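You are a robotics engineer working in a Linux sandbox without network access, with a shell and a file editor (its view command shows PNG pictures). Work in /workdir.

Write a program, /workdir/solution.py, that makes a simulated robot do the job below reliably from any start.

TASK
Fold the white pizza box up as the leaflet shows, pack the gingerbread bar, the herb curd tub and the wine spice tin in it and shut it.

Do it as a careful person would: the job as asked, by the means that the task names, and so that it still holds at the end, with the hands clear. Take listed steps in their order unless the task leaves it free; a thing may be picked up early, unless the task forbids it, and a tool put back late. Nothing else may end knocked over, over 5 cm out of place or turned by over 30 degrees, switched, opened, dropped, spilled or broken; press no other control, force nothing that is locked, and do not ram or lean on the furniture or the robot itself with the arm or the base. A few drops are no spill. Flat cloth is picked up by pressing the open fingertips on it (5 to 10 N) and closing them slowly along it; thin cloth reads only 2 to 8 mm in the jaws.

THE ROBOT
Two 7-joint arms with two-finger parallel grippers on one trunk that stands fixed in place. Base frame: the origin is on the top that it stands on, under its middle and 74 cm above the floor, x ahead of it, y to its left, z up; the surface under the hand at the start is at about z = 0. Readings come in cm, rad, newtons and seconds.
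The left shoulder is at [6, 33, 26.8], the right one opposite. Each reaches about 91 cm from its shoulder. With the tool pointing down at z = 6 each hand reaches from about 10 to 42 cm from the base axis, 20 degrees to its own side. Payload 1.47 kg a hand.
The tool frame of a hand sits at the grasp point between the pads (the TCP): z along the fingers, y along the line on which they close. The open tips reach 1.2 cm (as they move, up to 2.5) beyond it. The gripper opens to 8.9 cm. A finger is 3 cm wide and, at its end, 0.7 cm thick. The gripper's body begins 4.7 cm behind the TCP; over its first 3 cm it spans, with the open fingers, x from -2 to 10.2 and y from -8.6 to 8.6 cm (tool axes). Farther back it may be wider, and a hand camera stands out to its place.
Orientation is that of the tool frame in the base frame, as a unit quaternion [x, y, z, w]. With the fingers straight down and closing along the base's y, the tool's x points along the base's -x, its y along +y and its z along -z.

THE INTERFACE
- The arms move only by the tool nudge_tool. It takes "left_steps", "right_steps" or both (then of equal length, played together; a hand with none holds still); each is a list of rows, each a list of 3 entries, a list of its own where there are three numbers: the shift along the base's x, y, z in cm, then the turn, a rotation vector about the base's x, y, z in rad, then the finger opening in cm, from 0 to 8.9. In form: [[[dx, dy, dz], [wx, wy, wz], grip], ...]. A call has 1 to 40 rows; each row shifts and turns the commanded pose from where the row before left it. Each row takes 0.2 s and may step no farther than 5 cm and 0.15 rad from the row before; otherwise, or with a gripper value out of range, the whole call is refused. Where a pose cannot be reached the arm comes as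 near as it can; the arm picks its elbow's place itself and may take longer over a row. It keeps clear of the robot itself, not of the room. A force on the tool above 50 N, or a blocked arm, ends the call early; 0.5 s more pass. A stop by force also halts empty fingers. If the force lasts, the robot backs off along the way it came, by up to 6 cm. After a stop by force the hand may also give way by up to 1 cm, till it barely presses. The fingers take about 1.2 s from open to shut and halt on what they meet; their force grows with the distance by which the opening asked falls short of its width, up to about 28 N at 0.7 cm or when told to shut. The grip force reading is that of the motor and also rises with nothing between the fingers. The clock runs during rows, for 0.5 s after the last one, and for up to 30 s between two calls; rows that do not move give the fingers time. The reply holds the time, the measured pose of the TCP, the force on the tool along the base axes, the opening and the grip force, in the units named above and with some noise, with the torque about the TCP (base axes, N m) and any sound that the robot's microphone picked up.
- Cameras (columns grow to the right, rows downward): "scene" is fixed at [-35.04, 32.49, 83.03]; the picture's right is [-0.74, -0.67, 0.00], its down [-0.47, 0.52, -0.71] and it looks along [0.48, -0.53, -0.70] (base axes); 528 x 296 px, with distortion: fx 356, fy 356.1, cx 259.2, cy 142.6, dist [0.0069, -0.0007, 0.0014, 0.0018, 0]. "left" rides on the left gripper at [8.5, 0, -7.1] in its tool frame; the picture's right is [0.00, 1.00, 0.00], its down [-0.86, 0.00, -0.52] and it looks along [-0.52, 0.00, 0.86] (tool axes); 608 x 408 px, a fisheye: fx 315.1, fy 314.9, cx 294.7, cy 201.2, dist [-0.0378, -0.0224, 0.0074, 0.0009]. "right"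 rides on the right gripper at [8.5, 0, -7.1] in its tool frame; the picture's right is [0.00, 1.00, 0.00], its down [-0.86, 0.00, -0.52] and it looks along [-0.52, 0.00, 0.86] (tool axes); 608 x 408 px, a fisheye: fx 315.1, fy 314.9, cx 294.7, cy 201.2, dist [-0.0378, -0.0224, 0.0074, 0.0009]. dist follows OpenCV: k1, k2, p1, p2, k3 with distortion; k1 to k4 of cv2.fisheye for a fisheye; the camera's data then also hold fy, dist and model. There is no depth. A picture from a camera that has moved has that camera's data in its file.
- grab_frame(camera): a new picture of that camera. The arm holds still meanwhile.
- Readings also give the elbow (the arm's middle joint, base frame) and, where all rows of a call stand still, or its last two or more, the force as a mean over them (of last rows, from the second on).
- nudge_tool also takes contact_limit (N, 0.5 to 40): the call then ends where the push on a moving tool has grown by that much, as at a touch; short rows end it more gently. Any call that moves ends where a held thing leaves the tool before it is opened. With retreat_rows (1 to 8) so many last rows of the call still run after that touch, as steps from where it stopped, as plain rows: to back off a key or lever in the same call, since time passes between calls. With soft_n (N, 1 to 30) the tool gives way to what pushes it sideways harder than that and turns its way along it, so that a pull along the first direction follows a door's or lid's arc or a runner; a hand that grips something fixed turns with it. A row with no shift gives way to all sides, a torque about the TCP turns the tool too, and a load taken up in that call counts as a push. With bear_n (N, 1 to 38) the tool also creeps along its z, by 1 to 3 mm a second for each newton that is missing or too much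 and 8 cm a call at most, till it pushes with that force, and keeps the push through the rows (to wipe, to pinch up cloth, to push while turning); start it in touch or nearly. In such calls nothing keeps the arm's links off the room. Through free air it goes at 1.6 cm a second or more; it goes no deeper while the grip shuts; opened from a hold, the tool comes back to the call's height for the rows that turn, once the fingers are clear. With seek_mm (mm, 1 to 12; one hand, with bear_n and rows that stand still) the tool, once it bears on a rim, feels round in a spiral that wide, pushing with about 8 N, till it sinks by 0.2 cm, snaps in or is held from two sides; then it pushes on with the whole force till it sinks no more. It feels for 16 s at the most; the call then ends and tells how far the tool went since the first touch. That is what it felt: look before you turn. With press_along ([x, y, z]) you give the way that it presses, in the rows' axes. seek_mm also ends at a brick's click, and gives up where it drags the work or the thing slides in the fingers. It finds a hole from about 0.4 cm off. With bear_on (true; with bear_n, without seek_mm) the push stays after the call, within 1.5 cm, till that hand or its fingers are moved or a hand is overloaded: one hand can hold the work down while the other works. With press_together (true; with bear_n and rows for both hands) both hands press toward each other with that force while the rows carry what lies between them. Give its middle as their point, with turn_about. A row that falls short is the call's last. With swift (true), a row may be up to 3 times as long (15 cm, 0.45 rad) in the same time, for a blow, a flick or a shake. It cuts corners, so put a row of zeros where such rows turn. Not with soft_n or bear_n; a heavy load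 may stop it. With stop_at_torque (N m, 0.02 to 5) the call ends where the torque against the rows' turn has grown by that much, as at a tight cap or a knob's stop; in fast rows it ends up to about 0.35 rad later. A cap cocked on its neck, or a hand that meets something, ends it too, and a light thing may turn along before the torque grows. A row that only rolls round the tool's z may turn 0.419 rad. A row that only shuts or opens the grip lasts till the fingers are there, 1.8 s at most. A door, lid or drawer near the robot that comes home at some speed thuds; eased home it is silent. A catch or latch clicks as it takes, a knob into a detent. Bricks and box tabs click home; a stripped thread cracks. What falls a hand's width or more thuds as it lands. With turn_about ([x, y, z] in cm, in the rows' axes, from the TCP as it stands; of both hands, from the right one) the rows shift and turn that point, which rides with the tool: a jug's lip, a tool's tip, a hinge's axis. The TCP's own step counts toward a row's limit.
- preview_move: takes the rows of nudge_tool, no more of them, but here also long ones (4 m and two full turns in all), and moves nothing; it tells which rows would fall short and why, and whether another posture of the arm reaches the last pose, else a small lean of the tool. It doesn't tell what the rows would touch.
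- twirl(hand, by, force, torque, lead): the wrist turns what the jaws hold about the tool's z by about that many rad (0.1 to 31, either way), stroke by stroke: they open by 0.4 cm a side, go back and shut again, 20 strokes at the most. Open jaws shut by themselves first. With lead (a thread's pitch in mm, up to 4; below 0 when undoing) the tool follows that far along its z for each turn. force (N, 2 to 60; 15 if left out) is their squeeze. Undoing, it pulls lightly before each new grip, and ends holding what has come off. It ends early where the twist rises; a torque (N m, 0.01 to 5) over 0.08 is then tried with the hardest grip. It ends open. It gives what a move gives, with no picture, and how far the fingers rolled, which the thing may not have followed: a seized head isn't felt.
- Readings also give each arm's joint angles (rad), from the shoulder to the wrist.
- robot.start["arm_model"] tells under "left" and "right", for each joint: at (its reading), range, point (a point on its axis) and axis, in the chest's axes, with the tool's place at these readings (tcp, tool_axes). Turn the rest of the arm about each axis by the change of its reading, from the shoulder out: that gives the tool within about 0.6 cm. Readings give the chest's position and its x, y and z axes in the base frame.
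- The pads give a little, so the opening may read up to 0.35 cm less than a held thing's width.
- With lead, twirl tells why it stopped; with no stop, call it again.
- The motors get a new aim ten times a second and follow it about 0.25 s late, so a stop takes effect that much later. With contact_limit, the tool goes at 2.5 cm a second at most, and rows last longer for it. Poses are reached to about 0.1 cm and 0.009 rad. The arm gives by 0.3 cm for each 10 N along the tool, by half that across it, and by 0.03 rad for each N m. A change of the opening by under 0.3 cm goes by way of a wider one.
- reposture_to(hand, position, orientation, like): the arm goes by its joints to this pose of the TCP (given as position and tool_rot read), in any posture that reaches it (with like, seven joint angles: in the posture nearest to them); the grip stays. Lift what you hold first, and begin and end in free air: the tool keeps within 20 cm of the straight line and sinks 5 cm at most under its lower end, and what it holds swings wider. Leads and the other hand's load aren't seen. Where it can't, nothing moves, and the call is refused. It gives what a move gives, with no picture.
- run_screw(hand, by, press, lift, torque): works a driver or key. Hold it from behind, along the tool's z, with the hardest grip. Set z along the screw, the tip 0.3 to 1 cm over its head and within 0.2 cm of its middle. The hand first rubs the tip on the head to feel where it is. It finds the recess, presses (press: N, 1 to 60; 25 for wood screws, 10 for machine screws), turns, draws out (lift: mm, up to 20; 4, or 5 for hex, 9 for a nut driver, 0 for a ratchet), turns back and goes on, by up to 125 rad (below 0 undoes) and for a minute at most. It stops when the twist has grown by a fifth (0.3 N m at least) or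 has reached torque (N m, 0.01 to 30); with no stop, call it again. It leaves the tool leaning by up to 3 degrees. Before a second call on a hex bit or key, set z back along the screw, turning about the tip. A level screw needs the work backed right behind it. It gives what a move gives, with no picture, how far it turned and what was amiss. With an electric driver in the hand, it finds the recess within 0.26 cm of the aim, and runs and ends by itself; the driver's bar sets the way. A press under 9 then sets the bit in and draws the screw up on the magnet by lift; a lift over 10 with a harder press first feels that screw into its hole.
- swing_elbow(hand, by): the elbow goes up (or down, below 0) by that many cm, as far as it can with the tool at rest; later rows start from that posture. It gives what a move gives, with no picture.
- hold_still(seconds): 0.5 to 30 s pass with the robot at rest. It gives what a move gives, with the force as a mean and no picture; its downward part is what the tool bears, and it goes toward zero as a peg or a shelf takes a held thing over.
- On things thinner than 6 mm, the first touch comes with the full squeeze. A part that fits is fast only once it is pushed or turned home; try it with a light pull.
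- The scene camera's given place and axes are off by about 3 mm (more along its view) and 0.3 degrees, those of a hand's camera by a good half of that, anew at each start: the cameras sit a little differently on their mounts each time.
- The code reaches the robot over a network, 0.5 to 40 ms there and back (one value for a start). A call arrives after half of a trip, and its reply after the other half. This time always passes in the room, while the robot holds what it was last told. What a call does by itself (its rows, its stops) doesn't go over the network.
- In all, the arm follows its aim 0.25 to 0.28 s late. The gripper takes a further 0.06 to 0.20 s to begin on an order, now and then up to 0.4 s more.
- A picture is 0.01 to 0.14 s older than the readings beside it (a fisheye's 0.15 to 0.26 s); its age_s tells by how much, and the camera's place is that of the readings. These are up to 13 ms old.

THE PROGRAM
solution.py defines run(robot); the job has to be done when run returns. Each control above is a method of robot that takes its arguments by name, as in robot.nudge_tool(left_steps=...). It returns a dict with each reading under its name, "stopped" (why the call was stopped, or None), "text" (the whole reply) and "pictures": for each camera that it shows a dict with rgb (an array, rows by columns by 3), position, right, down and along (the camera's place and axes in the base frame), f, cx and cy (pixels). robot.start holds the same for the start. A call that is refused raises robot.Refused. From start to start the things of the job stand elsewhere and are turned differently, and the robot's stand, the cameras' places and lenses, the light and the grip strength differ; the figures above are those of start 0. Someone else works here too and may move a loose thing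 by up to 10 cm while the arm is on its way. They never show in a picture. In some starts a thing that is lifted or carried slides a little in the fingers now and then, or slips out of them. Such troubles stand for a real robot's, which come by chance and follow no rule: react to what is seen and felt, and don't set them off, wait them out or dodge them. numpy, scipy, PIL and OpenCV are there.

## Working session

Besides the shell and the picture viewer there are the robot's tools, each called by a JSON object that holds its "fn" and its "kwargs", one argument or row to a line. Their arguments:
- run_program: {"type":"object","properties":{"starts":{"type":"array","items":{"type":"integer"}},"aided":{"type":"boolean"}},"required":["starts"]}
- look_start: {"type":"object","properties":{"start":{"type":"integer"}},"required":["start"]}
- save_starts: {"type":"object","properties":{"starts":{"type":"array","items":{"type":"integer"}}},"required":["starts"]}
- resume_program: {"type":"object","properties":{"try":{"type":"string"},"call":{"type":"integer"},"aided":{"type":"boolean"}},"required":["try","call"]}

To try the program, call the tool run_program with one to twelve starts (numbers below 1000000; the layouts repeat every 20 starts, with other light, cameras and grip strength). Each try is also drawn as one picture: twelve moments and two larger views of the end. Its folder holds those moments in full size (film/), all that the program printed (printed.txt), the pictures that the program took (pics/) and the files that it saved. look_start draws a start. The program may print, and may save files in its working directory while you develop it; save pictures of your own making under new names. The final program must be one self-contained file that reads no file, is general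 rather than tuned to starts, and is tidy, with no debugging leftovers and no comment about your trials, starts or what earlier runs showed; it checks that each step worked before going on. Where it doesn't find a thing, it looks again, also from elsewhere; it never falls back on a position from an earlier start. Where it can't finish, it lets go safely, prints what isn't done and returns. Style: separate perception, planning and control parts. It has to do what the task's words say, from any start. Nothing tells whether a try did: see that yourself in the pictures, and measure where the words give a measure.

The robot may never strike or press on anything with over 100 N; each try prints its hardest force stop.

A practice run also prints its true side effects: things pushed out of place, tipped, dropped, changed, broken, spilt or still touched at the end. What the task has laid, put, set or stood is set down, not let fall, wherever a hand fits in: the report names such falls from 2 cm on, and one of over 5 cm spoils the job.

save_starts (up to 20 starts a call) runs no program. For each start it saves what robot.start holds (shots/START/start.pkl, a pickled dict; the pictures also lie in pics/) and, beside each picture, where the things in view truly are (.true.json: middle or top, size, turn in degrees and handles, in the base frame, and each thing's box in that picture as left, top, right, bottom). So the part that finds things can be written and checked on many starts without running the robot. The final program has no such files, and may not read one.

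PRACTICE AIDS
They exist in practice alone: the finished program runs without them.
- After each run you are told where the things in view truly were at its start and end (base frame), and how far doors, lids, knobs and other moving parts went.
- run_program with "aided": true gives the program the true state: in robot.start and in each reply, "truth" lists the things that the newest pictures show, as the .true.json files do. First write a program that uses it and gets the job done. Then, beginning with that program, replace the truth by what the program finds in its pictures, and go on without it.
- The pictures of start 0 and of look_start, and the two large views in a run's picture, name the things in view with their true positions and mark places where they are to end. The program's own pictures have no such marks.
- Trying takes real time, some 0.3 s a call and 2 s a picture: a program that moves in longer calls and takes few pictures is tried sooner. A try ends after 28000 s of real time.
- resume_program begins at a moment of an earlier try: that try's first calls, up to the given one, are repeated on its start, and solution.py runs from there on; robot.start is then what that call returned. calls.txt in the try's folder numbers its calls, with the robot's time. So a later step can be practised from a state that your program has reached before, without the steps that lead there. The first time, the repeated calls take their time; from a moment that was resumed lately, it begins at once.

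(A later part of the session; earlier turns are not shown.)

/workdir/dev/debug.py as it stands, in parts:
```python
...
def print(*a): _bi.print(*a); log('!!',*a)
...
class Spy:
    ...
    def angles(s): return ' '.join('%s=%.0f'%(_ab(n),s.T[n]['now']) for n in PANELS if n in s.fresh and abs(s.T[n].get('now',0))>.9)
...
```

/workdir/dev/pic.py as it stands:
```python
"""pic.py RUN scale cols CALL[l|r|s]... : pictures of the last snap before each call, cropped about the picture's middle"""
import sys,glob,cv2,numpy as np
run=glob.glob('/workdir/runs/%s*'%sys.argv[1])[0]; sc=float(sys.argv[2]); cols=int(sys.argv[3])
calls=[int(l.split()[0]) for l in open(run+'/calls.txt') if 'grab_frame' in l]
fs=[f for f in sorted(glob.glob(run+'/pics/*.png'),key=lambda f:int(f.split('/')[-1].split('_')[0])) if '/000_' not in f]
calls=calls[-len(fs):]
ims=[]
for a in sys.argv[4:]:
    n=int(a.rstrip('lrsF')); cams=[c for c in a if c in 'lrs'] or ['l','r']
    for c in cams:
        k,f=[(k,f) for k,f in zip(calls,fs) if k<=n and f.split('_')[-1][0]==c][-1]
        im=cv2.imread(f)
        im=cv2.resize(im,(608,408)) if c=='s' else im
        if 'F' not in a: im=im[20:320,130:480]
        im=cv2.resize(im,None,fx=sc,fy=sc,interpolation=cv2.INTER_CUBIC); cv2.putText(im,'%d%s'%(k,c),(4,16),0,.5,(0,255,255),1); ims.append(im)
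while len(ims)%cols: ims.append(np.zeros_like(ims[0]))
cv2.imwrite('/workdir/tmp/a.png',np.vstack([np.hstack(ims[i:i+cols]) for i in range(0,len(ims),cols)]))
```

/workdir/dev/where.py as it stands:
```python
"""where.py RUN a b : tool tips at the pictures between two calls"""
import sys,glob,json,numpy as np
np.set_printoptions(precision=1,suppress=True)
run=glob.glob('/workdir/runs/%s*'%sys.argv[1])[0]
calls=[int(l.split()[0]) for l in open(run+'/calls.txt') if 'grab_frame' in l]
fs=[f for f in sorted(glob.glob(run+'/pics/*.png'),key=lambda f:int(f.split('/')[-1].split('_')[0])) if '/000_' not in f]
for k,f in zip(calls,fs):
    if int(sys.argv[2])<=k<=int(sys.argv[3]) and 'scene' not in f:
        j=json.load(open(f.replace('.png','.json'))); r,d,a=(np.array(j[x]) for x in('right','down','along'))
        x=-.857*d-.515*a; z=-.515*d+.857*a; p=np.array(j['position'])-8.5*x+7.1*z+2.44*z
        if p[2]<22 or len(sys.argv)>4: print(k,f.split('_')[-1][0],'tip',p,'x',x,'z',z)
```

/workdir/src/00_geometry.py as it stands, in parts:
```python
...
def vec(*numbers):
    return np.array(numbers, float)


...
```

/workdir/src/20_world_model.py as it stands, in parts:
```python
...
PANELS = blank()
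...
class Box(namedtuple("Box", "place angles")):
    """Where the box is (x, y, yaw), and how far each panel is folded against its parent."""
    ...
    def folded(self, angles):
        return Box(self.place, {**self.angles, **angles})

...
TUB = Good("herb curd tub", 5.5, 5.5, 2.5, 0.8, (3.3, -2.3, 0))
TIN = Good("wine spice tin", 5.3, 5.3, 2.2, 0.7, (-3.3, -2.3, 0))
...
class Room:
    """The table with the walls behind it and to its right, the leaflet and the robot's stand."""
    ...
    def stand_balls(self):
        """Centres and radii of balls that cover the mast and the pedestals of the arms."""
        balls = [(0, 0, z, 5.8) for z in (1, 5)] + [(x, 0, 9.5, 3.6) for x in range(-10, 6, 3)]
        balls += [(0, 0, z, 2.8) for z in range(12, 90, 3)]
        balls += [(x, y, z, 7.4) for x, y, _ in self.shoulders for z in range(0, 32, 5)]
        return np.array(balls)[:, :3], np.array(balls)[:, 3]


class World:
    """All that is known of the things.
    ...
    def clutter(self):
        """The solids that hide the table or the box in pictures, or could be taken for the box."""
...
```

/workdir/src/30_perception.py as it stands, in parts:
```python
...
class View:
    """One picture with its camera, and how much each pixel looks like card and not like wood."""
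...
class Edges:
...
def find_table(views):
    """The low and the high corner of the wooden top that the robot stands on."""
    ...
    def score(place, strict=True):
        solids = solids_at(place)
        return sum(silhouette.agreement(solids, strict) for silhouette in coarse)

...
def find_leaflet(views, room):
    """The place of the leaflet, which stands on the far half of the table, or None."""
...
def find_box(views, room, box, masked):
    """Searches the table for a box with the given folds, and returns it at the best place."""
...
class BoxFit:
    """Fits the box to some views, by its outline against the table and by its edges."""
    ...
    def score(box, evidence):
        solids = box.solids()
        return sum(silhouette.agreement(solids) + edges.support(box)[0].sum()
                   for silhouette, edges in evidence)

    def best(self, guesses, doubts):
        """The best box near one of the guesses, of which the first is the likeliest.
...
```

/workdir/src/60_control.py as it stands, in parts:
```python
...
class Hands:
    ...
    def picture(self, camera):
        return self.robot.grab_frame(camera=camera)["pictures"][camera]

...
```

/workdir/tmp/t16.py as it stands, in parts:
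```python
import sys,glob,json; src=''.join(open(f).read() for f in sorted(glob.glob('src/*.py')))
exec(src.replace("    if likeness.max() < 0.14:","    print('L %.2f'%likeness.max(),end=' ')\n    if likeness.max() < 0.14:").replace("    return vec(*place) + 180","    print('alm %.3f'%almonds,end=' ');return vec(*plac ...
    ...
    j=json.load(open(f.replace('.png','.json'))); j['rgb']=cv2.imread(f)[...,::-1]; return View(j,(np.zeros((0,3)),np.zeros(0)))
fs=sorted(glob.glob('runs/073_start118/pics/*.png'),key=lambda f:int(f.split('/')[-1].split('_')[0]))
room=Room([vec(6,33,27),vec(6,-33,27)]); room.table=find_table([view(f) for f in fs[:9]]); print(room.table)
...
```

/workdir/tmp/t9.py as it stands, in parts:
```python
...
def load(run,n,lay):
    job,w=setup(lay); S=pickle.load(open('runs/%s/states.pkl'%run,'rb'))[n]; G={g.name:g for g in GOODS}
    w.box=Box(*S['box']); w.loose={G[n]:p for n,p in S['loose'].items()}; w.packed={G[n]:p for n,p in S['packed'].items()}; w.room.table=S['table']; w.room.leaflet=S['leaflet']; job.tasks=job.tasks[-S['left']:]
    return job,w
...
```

```bash
cd /workdir; grep ">>>" runs/079_start215/all.txt | cut -c1-190 | head -70; awk '{printf "%s:%s%s ", $1, int($2), substr($4,1,1)}' runs/078_start215/calls.txt | tr ' ' '\n' | awk -F: '{c=substr($2,length($2)); if(c==p){n++} else {if(p!="")printf "%s%s ",p,(n>1?n:""); n=1; if(c=="h") printf "[%s] ",$1}; p=c}'
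```

```text
>>>   saw [ 12.1 -15.8 183.2] moved [ -1.9  14.9 178.8]
>>> == lift the left side t18
>>>   slide L:Press R:Press to [ 12. -12. 165.] c2.6+2.8 
>>>   saw [ 13.3 -13.7 174.5] moved [ 1.3 -1.7  9.5]
>>>   cast L:Peel R:Press c3.0 
>>>   saw [ 13.5 -13.5 174.2] LS=28(17)
>>> == fold up the left side t141
>>>   slide L:Press R:Press to [ 12. -12. 165.] c4.1+3.6 
>>>   saw [ 12.6 -12.4 168. ] moved [ 0.6 -0.4  3. ] LS=28(17)
>>>   cast L:SideFold R:Press c24.2 
>>>   slide L:Press to [ 12. -12. 165.] c3.6+3.6 
>>>   saw [ 11.5 -12.3 168. ] moved [-0.5 -0.3  3. ] LS=28(17)
>>>   cast L:SideFold R:Press c24.1 
>>>   slide L:Press to [ 12. -12. 165.] c3.5+3.6 
>>>   saw [ 11.6 -12.3 168. ] moved [-0.4 -0.3  3. ] LS=28(17)
>>>   cast L:SideFold R:Press c24.1 
>>>   slide L:Press to [ 12. -12. 165.] c3.5+3.6 
>>>   saw [ 11.6 -12.3 168. ] moved [-0.4 -0.3  3. ] LS=28(17)
>>>   cast L:SideFold R:Press c24.1 
>>>   saw [ 12.2 -12.2 168. ] LS=94(92) LFE=-41(-40) LBE=-41(-40)
>>> == lift the right side t365
>>>   slide L:SideGrip to [ 24.  12. 165.] c4.7+4.5 ['wine spice tin', 'herb curd tub']
>>>   carry wine spice tin right 15 0 c1.9 [23.3 12. ] to [48. 24.  0.] true [  23.3   12.  -163. ]
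>>>   saw [ 12.2 -12.2 168. ]
>>>   slide L:SideGrip to [ 24.  12. 165.] c2.7+2.5 ['herb curd tub']
>>>   carry herb curd tub right 0 0 c3.5 [24.  20.5] to [48. 14.  0.] true [ 24.   20.5 103. ]
>>>   saw [ 12.2 -12.2 168. ]
>>>   slide L:SideGrip to [ 24.  12. 165.] c0.7+0.5 
>>>   saw [ 24.   11.8 165. ]
>>>   cast R:Peel L:Press c0.7 
>>>   saw [ 23.7  12.  165. ] RS=19(16?)
>>> == fold up the right side t535
>>>   cast R:SideFold L:Press c0.3 
>>>   saw [ 23.3  12.  165.8] RS=93(92?) RFE=-42(-40) RBE=-41(-40)
>>> == fold in the left front ear t586
>>>   cast L:EarFold R:Press c1.9 
>>>   saw [ 23.2  12.  165.8] LS=87(86) LFE=84(83)
>>> == fold in the right front ear t625
>>>   slide R:SideGrip to [ 28.   4. 135.] c2.5+5.5 ['herb curd tub']
>>>   carry herb curd tub left 0 0 c1.2 [47.9 13.9] to [52. 16. 45.] true [ 48.   13.9 102. ]
>>>   saw [ 23.2  12.  165.8]
>>>   slide R:SideGrip to [ 28.   4. 135.] c0.5+3.5 
>>>   saw [ 28.    4.  134.8]
>>>   cast L:EarFold R:Press c3.5 
>>>   saw [ 28.    4.  134.8] RS=87(87) RFE=83(82)
>>> == fold in the left back ear t735
>>>   cast R:EarFold L:Press c3.5 
>>>   saw [ 28.    4.  134.8] LS=88(88) LBE=81(82)
>>> == fold in the right back ear t771
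>>>   cast R:EarFold L:Press c1.0 
>>>   saw [ 28.    4.  134.8] RS=88(88) RBE=84(83)
>>> == lift the front wall t817
>>>   cast L:Peel R:Press c0.2 
>>>   saw [ 28.    4.  134.8] FW=1(0) WT=8(6?) IW=4(11?)
>>> == roll the front wall into its slots t865
>>>   cast L:FrontRoll R:Press c1.1 
>>>   saw [ 27.5   4.  134.8] FW=90(90) WT=82(82) IW=97(97)
>>> enough
>>> END cpu 187 real 1060 FW=90 WT=82 IW=97 LS=90 LBE=82 RS=90 RBE=83
n r2 [4] h g3 r2 [10] h g3 r2 [16] h g3 n10 r2 [32] h g3 r n r [39] h g3 n11 r n r [57] h g3 r [62] h g3 n10 r2 [78] h g3 r2 n [85] h g3 n10 r n r [102] h g3 r2 n [109] h g3 [113] h g n6 [121] h g n r n r [127] h g3 n r2 n [135] h g3 [139] h g n6 [147] h g r2 n r n [154] h g3 r2 [160] h g3 n10 r2 [176] h g3 r2 n [183] h g3 n9 r2 n [199] h g3 r n r n [207] h g3 n9 r2 n [223] h g3 r n r n [231] h g3 n9 r2 n [247] h g3 r n r n [255] h g3 n9 r2 n [271] h g3 r n r n [279] h g3 n9 r2 n [295] h g3 r n r n [303] h g3 n9 r2 n [319] h g3 r2 n [326] h g3 n11 r2 [343] h g3 r2 n [350] h g3 n9 r n r [366] h 
```

View /workdir/runs/078_start215/film.png

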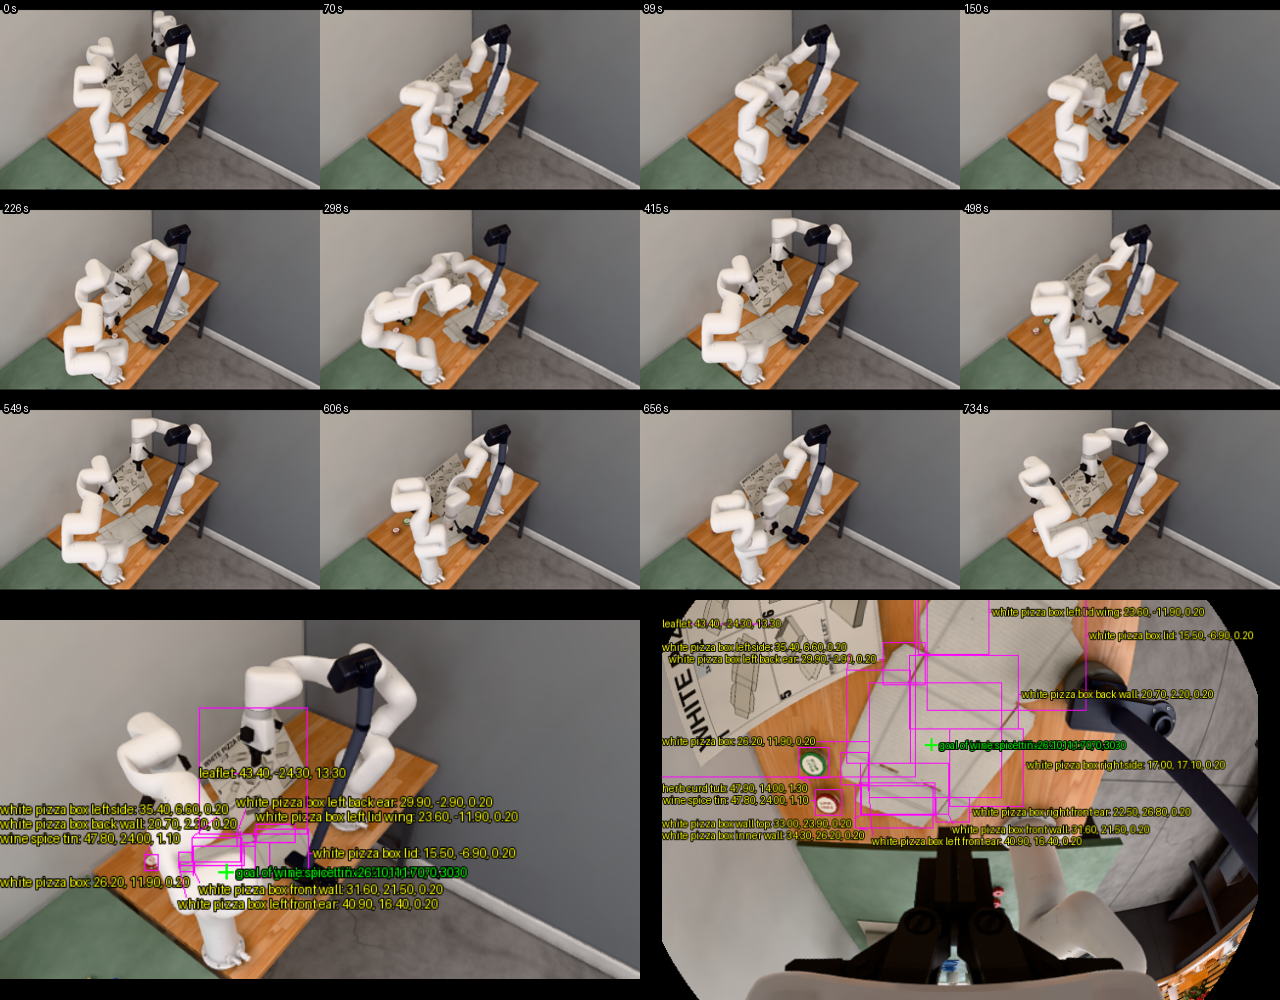

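```bash
cd /workdir; python3 dev/pic.py 078_start215 0.75 3 179lF 179rF 179sF 186lF 186rF 186sF 202lF 202rF 210sF 234lF 234rF 234sF; sed -n '183,200p;207,224p' runs/078_start215/calls.txt | awk '{printf "%s:%s%s ", $1, $2, substr($4,1,1)}'; python3 dev/where.py 078_start215 155 260 2>&1 | cut -c1-160
```

```text
183:381.2h 184:381.2g 185:381.2g 186:381.2g 187:385.4n 188:388.1n 189:389.8n 190:391.3n 191:394.9n 192:401.4n 193:405.1n 194:407.0n 195:408.9n 196:411.1r 197:412.7r 198:413.8n 199:414.8h 200:414.8g 207:426.8h 208:426.8g 209:426.8g 210:426.9g 211:431.1n 212:433.8n 213:435.5n 214:437.0n 215:440.5n 216:445.9n 217:449.6n 218:451.5n 219:453.6n 220:455.7r 221:457.3r 222:458.6n 223:459.7h 224:459.7g 161 l tip [ 16.3 -17.3   8.4] x [-1.   0.2  0. ] z [-0.  0. -1.]
184 l tip [34.3  5.3  8.3] x [ 0.3  1.  -0. ] z [-0.1  0.  -1. ]
185 r tip [14.6  5.   8.4] x [-0.9  0.3 -0.2] z [ 0.2 -0.  -1. ]
208 l tip [34.1  5.4  8.9] x [ 0.3  1.  -0. ] z [-0.1  0.  -1. ]
209 r tip [14.6  5.2  8.4] x [-0.9  0.3 -0.2] z [ 0.2 -0.  -1. ]
232 l tip [34.2  5.4  8.9] x [ 0.3  1.  -0. ] z [-0.1  0.  -1. ]
233 r tip [14.7  5.2  8.4] x [-0.9  0.3 -0.2] z [ 0.2 -0.  -1. ]
256 l tip [34.2  5.5  9. ] x [ 0.3  1.  -0. ] z [-0.1  0.  -1. ]
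257 r tip [14.7  5.3  8.5] x [-1.   0.3 -0.2] z [ 0.2 -0.  -1. ]
```

View /workdir/tmp/a.png

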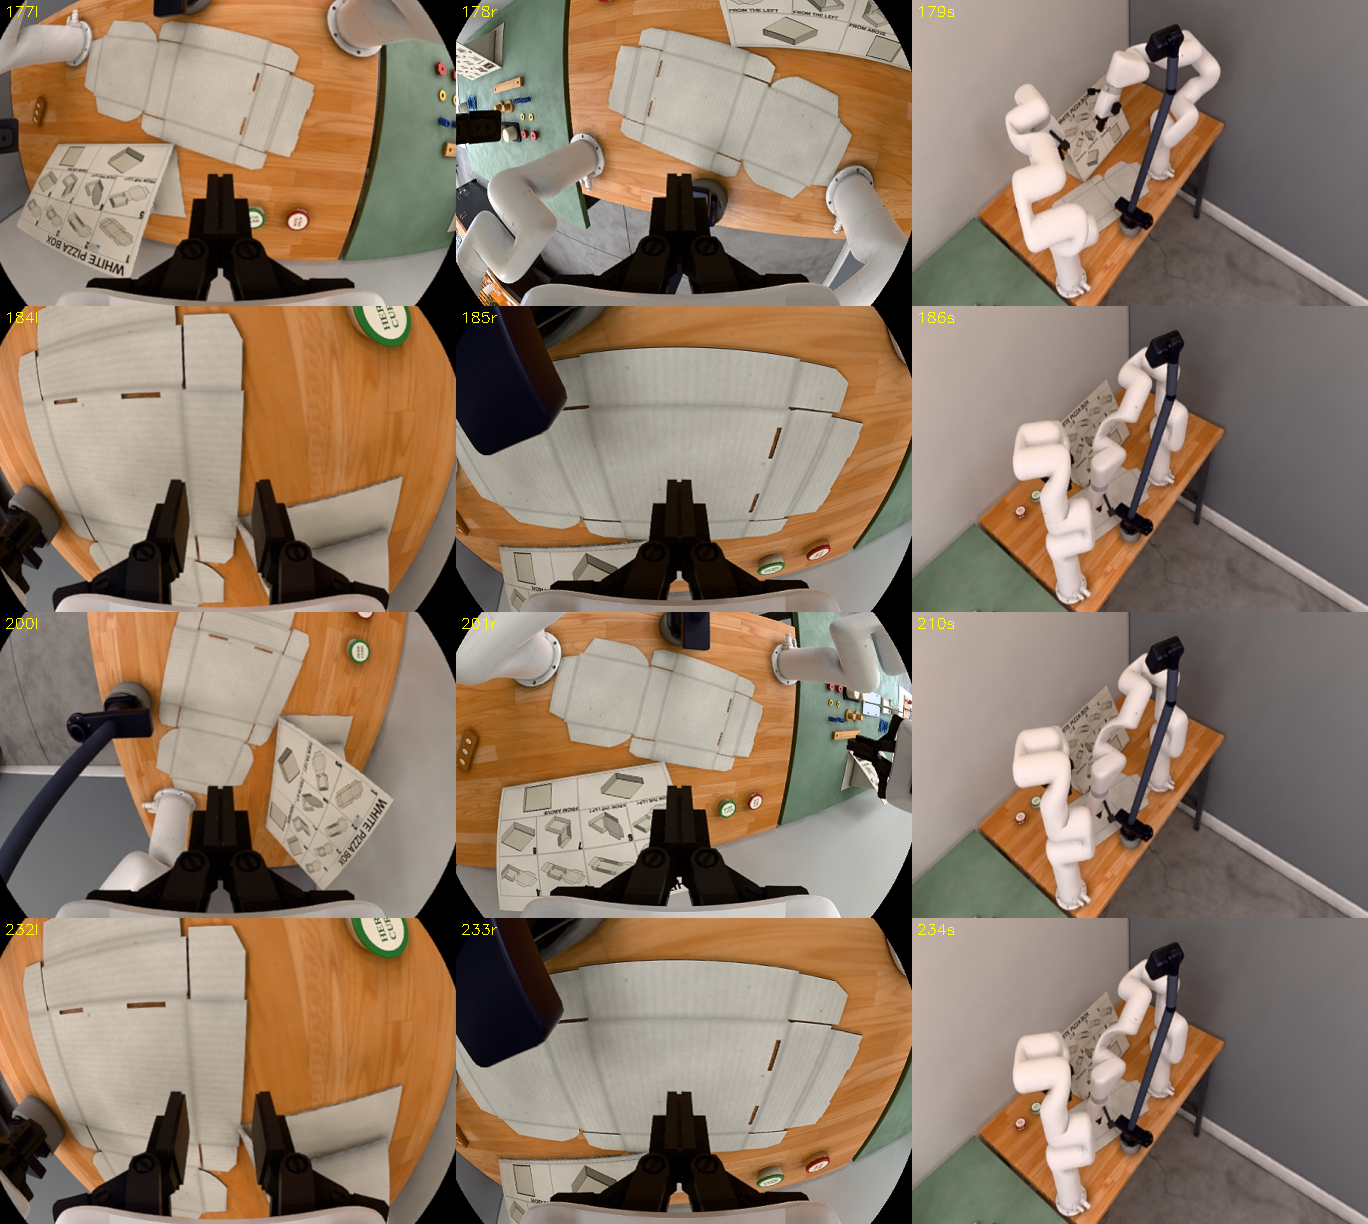

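```bash
cd /workdir; grep -n "def side_step" -A28 src/40_motions.py; grep -n "^class BoxFit" -A112 src/30_perception.py; grep -n "def settled" -A28 src/20_world_model.py; grep -n "^class Step" -B1 -A16 src/40_motions.py; grep -n "^FOLDING" -A16 src/40_motions.py
```

```text
368:def side_step(sx, box):
369-    """A flat side is peeled off the table first, with the holder in line with the push."""
370-    name, casts = side_of(sx), []
371-    if box.angles[name] < 9:
372-        for y in (-4.5, 0, 4.5):
373-            helpers = holders([(-sx * x, 0.8 * y) for x in (1.5, 3)], [-sx * a * X for a in (8, 18)])
374-            casts += either_way([side_peel(sx, y, s * Y) for s in SIGNS], helpers)
375-        return Step(f"lift the {name}", "peel", casts, [{name: 10}, {name: 52}],
376-                    [{name: 19}, {}], {name: 12})
377-    for y in (-4.5, 4.5):
378-        spots = [(-sx * x, -np.sign(y) * across) for x, across in ((5.5, 1), (4.5, 4), (2.5, 5))]
379-        helpers = holders(spots, [0 * Z, -10 * sx * X, -10 * np.sign(y) * Y])
380-        casts += either_way([SideFold(sx, y, s * Y, box.angles[name]) for s in SIGNS], helpers)
381-    ears = [ear_of(sx, sy) for sy in SIGNS]
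382-    return Step(f"fold up the {name}", "fold_side", casts, [{name: 10}, {name: 60}, {name: 140}],
383-                [{name: 92, **dict.fromkeys(ears, -40)}, {name: 76, **dict.fromkeys(ears, -15)}, {name: 55}, {}],
384-                {name: 10, **dict.fromkeys(ears, 10)})
385-
386-
387-def ear_step(sx, sy, box):
388-    name = ear_of(sx, sy)
389-    workers = [EarFold(sx, sy, camera) for camera in (X, -X, Y, -Y)]
390-    helpers = holders([(0, -6.5 * sy), (0, -11 * sy), (-4 * sx, -5 * sy), (0, 10 + 12 * (sy > 0))])
391-    return Step(f"fold in the {name}", "fold_ear", either_way(workers, helpers), [{}],
392-                [{name: 82}, {name: 50}, {name: 10}, {}], {name: 12, side_of(sx): 4})
393-
394-
395-def front_folds(*angles):
396-    return dict(zip(FRONT, angles))
199:class BoxFit:
200-    """Fits the box to some views, by its outline against the table and by its edges."""
201-
202-    def __init__(self, views, room, guesses, masked):
203-        region = around([solid for guess in guesses for solid in guess.solids()], 6)
204-        self.rough, self.fine = (
205-            [(Silhouette(view, room, region, pixels_per_cm, masked), Edges(view, blur, masked)) for view in views]
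206-            for pixels_per_cm, blur in ((4, 3), (8, 1.5)))
207-
208-    @staticmethod
209-    def score(box, evidence):
210-        solids = box.solids()
211-        return sum(silhouette.agreement(solids) + edges.support(box)[0].sum()
212-                   for silhouette, edges in evidence)
213-
214-    def best(self, guesses, doubts):
215-        """The best box near one of the guesses, of which the first is the likeliest.
216-
217-        Doubts name the angles that are fitted, each with the spread expected about its guess.
218-        """
219-        names, spreads = list(doubts), np.array(list(doubts.values()), float)
220-        axes = np.eye(3 + len(names))
221-        steps = list(axes * np.r_[0.8, 0.8, 2, np.minimum(spreads, 10)])
222-        steps += [8 * (axes[3 + names.index(PANELS[name].parent)] - axes[3 + index])
223-                  for index, name in enumerate(names) if PANELS[name].parent in names]
224-
225-        def box_at(values, guess):
226-            return Box(values[:3], {**guess.angles, **dict(zip(names, values[3:]))})
227-
228-        def fitted(guess):
229-            expected = np.array([guess.angles[name] for name in names])
230-
231-            def score(evidence, values):
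232-                surprise = np.log1p(((values[3:] - expected) / spreads) ** 2).sum() + 2 * (guess is not guesses[0])
233-                return self.score(box_at(values, guess), evidence) - 2 * surprise
234-
235-            values, _ = climb(partial(score, self.rough), np.r_[guess.place, expected], np.array(steps), 1)
236-            values, value = climb(partial(score, self.fine), values, np.array(steps) / 4, 1)
237-            return value, box_at(values, guess)
238-
239-        return max(map(fitted, guesses), key=lambda result: result[0])[1]
240-
241-    def quality(self, box):
242-        """How well the edges of a box show, less the share of wood within its outline."""
243-        solids = box.solids()
244-        wood, seen = np.sum([silhouette.wood_within(solids) for silhouette, _ in self.rough], 0)
245-        support, sight = np.sum([np.sum(edges.support(box), 1) for _, edges in self.fine], 0)
246-        return support / max(sight, 200) - wood / (seen + 1)
247-
248-
249-def measure_box(views, room, guesses, doubts, masked):
250-    """The box that shows near one of the guesses, or None."""
251-    fit = BoxFit(views, room, guesses, masked)
252-    box = fit.best(guesses, doubts)
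253-    return box if fit.quality(box) > 0.13 else None
254-
255-
256-def good_pattern(good, yaw, pixels_per_cm):
257-    """Averaging kernels for a good's top: for its coloured parts, and for its pale ones."""
258-    span = np.arange(-int(5.5 * pixels_per_cm), int(5.5 * pixels_per_cm) + 1) / pixels_per_cm
259-    x, y = np.meshgrid(span, span)
260-    u, v = x * cos(yaw) + y * sin(yaw), y * cos(yaw) - x * sin(yaw)
261-    if good is BAR:
262-        almonds = np.array([np.hypot((u - at) / 0.55, v / 1.0) for at in (-3, 0, 3)])
263-        parts = [(almonds.min(0) > 1.4) & (np.abs(u) < 4.7) & (np.abs(v) < 1.9)], almonds < 1
264-    else:
265-        radius = np.hypot(u, v)
266-        rim = (radius > good.width / 2 - 0.6) & (radius < good.width / 2)
267-        parts = [rim & (s * w > 0) for s in SIGNS for w in (u, v)], [(radius > 1.1) & (radius < 1.9)]
268-    return [[np.float32(part / part.sum()) for part in kind] for kind in parts]
269-
270-
271-def good_likeness(good, rgb, pattern):
272-    """For each pixel of a top view, how much the good's top seems to be centred there.
273-
274-    The bar is brown with three pale almonds. The others are pale with a green or a crimson rim.
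275-    """
276-    pale = np.min([cv2.filter2D(rgb[..., 2], -1, mark) for mark in pattern[1]], 0) + 10
277-    red, green, blue = np.moveaxis([cv2.filter2D(rgb, -1, part) + 10 for part in pattern[0]], -1, 0)
278-    contrast = (pale - blue) / (pale + blue)
279-    if good is BAR:
280-        return (contrast * ((green > 0.45 * red) & (green < 0.72 * red) & (blue < 0.5 * red)))[0]
281-    tint = (red + blue - 2 * green) / (red + green + blue) * (1 if good is TIN else -1.5)
282-    return np.minimum(1.5 * contrast, 2.5 * tint).min(0)
283-
284-
285-def find_good(views, room, good, near=None, radius=np.inf, floor=0.0):
286-    """The place of a good that stands at floor height within a radius of a place, or None."""
287-    def peak(view, near, radius, yaws, pixels_per_cm):
288-        low, high = np.maximum(room.table[0], near[:2] - radius), np.minimum(room.table[1], near[:2] + radius)
289-        points = plane(low - 6, high + 6, floor + good.height, pixels_per_cm)
290-        possible = (view.sample(np.float32(view.open), points) * room.on_top(points, 2)
291-                    * (length(points[..., :2] - near[:2]) < radius))
292-        rgb, best = view.sample(view.rgb, points), (0, near)
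293-        for yaw in yaws if good is BAR else [0]:
294-            likeness = possible * good_likeness(good, rgb, good_pattern(good, yaw, pixels_per_cm))
295-            at = np.unravel_index(likeness.argmax(), likeness.shape)
296-            if likeness[at] > best[0]:
297-                best = likeness[at], vec(*points[at][:2], yaw)
298-        return best
299-
300-    def closely(view):
301-        place = peak(view, 0 * Z if near is None else near, radius, range(0, 180, 12), 3)[1]
302-        likeness, place = peak(view, place, min(radius, 1), place[2] + np.arange(-8, 9, 2), 8)
303-        good_enough = likeness > (0.42 if good is BAR else 0.2)
304-        return good_enough * (likeness + 0.2 * (view.camera["model"] == "fisheye")), place
305-
306-    rating, place = max(map(closely, views), key=lambda result: result[0])
307-    return place if rating else None
308-
309-
310-def shade(view, points, masked):
311-    """For a grid of points, how much darker than the wood round them they show, and whether that tells."""
118:    def settled(self):
119-        """Squares the folds that others hold in place.
120-
121-        The front wall in its slots holds the sides, and a steep flap under a shut lid is inside.
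122-        """
123-        if not self.locked:
124-            return self
125-        held = [name for sx in SIGNS for name in (side_of(sx), ear_of(sx, -1))]
126-        if self.ajar < 5 and self.angles["flap"] > 55:
127-            held.append("flap")
128-        return self.folded({**dict.fromkeys(held, 90), **dict(zip(FRONT, (90, 82, 97)))})
129-
130-    def folded(self, angles):
131-        return Box(self.place, {**self.angles, **angles})
132-
133-    def panel_frames(self):
134-        """For each panel, the pose that takes it from the flat blank into the box frame."""
135-        frames = {None: np.eye(4)}
136-        for name, panel in PANELS.items():
137-            frames[name] = frames[panel.parent]
138-            if self.angles[name]:
139-                frames[name] = frames[name] @ turn_about(panel.hinge + CARD / 2 * Z,
140-                                                         FOLD_AXES[name], self.angles[name])
141-        return frames
142-
143-    def solids(self):
144-        """The corners of each convex piece of card, in the base frame."""
145-        frame, frames = self.frame, self.panel_frames()
146-        return [apply(frame @ frames[name], corners) for name, corners in SLABS]
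345-
346:class Step(namedtuple("Step", "name action casts shapes outcomes doubts")):
347-    """One thing to do to the box.
348-
349-    A cast is one choice of (hand, motion) pairs that does it, by the action of that name. Shapes
350-    are folds that the box goes through, outcomes those it may be left in (the wanted one first),
351-    and doubts the spreads of the angles that are measured afterwards.
352-    """
353-
354-
355-def either_way(workers, helpers):
356-    return [((hand, worker), (other(hand), helper))
357-            for worker in workers for helper in helpers for hand in HANDS]
358-
359-
360-def either_hand(motions):
361-    return [((hand, motion),) for motion in motions for hand in HANDS]
362-
527:FOLDING = [*(fold_task(side_of(sx), partial(side_step, sx), 84) for sx in SIGNS),
528-           *(fold_task(ear_of(sx, sy), partial(ear_step, sx, sy), 65) for sy in SIGNS for sx in SIGNS),
529-           Task("rolling the front wall", front_step, lambda box: box.locked),
530-           fold_task("back wall", lid_step, 27),
531-           fold_task("flap", flap_step, 42),
532-           *(fold_task(wing_of(sx), partial(wing_step, sx), 48) for sx in SIGNS)]
533-CLOSING = [Task("tucking the lid in", closing_step, tucked),
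534-           Task("pressing the lid shut", closing_step, lambda box: box.ajar < 5)]
535-
536-
537-def foreseen(box, tasks):
538-    """The steps that these tasks will take if all goes well, each with the box as it finds it."""
539-    steps = []
540-    for task in tasks:
541-        while not task.done(box):
542-            steps.append((task.next_step(box), box))
543-            box = box.folded(steps[-1][0].outcomes[0])
```

```bash
cd /workdir; cat > tmp/t17.py <<'E'
import sys,glob,json; src=''.join(open(f).read() for f in sorted(glob.glob('src/*.py'))); exec(src)
np.set_printoptions(precision=1,suppress=True)
run='runs/078_start215'
calls=[int(l.split()[0]) for l in open(run+'/calls.txt') if 'grab_frame' in l]
fs=[f for f in sorted(glob.glob(run+'/pics/*.png'),key=lambda f:int(f.split('/')[-1].split('_')[0]))]
first=fs[:3]; fs=fs[3:]; F=dict(zip(calls,fs))
room=Room([vec(6,33,27),vec(6,-33,27)])
def view(f):
    j=json.load(open(f.replace('.png','.json'))); j['rgb']=cv2.imread(f)[...,::-1]; return View(j,room.stand_balls())
V0=[view(f) for f in first+fs[:3]]; room.table=find_table(V0); room.leaflet=find_leaflet(V0[3:],room); print(room.leaflet)
w=World(room); w.loose={TUB:vec(47.9,14,0),TIN:vec(47.8,24,0)}
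for c in (177,200,224,248):
    V=[view(F[c+k]) for k in range(3)]; flat=Box(vec(26.2,11.9,150),dict.fromkeys(PANELS,0.))
    flat=find_box(V,room,flat,w.clutter()); fit=BoxFit(V,room,[flat],w.clutter())
    b=fit.best([flat.folded({'left side':19}),flat],{'left side':12}); print(c,b.place,b.angles['left side'])
    out=[]
    for a in (-10,0,5,10,15,20,30,40):
        b=fit.best([flat.folded({'left side':a})],{}); out.append('%d:%.1f'%(a,fit.score(b,fit.fine)))
    print('  ',*out)
E
python3 tmp/t17.py; grep -h "saw" runs/07[1249]*/all.txt | grep -oE "[LR]S=[0-9]+\(1[0-9]\??\)" | sed 's/.S=//; s/?//' | sort -n | tr '\n' ' '; grep -h -B3 "== fold up" runs/07[1249]*/all.txt | grep -c saw
```

```text
[ 44.5 -24.  -82.5]
177 [ 21.4   4.2 164.8] 15.25
   -10:2973.2 0:3000.3 5:3006.7 10:3008.7 15:3009.1 20:3008.1 30:2996.1 40:2978.0
200 [ 21.4   4.3 164.8] 34.0
   -10:2862.5 0:2883.3 5:2886.9 10:2885.3 15:2883.9 20:2882.0 30:2883.2 40:2881.4
224 [ 21.5   4.4 164.8] 2.75
   -10:2861.7 0:2886.1 5:2888.2 10:2887.0 15:2885.2 20:2884.1 30:2885.0 40:2884.8
248 [ 21.5   4.3 164.8] 5.25
   -10:2864.6 0:2887.5 5:2888.2 10:2885.8 15:2883.4 20:2882.6 30:2883.4 40:2885.7
9(15) 12(15) 12(17) 12(19) 13(16) 13(17) 13(19) 14(16) 14(17) 15(14) 15(18) 15(19) 16(16) 16(16) 16(17) 16(19) 18(16) 18(17) 18(17) 18(18) 19(14) 19(15) 19(16) 19(16) 19(16) 19(16) 19(17) 19(17) 19(18) 19(18) 19(19) 19(19) 19(19) 20(16) 20(17) 20(18) 20(18) 20(19) 20(19) 20(19) 20(19) 22(15) 22(17) 22(18) 22(18) 23(18) 23(19) 24(16) 24(17) 24(18) 26(17) 26(17) 28(17) 28(17) 28(17) 28(17) 28(17) 28(18) 29(17) 92(17) 68
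```

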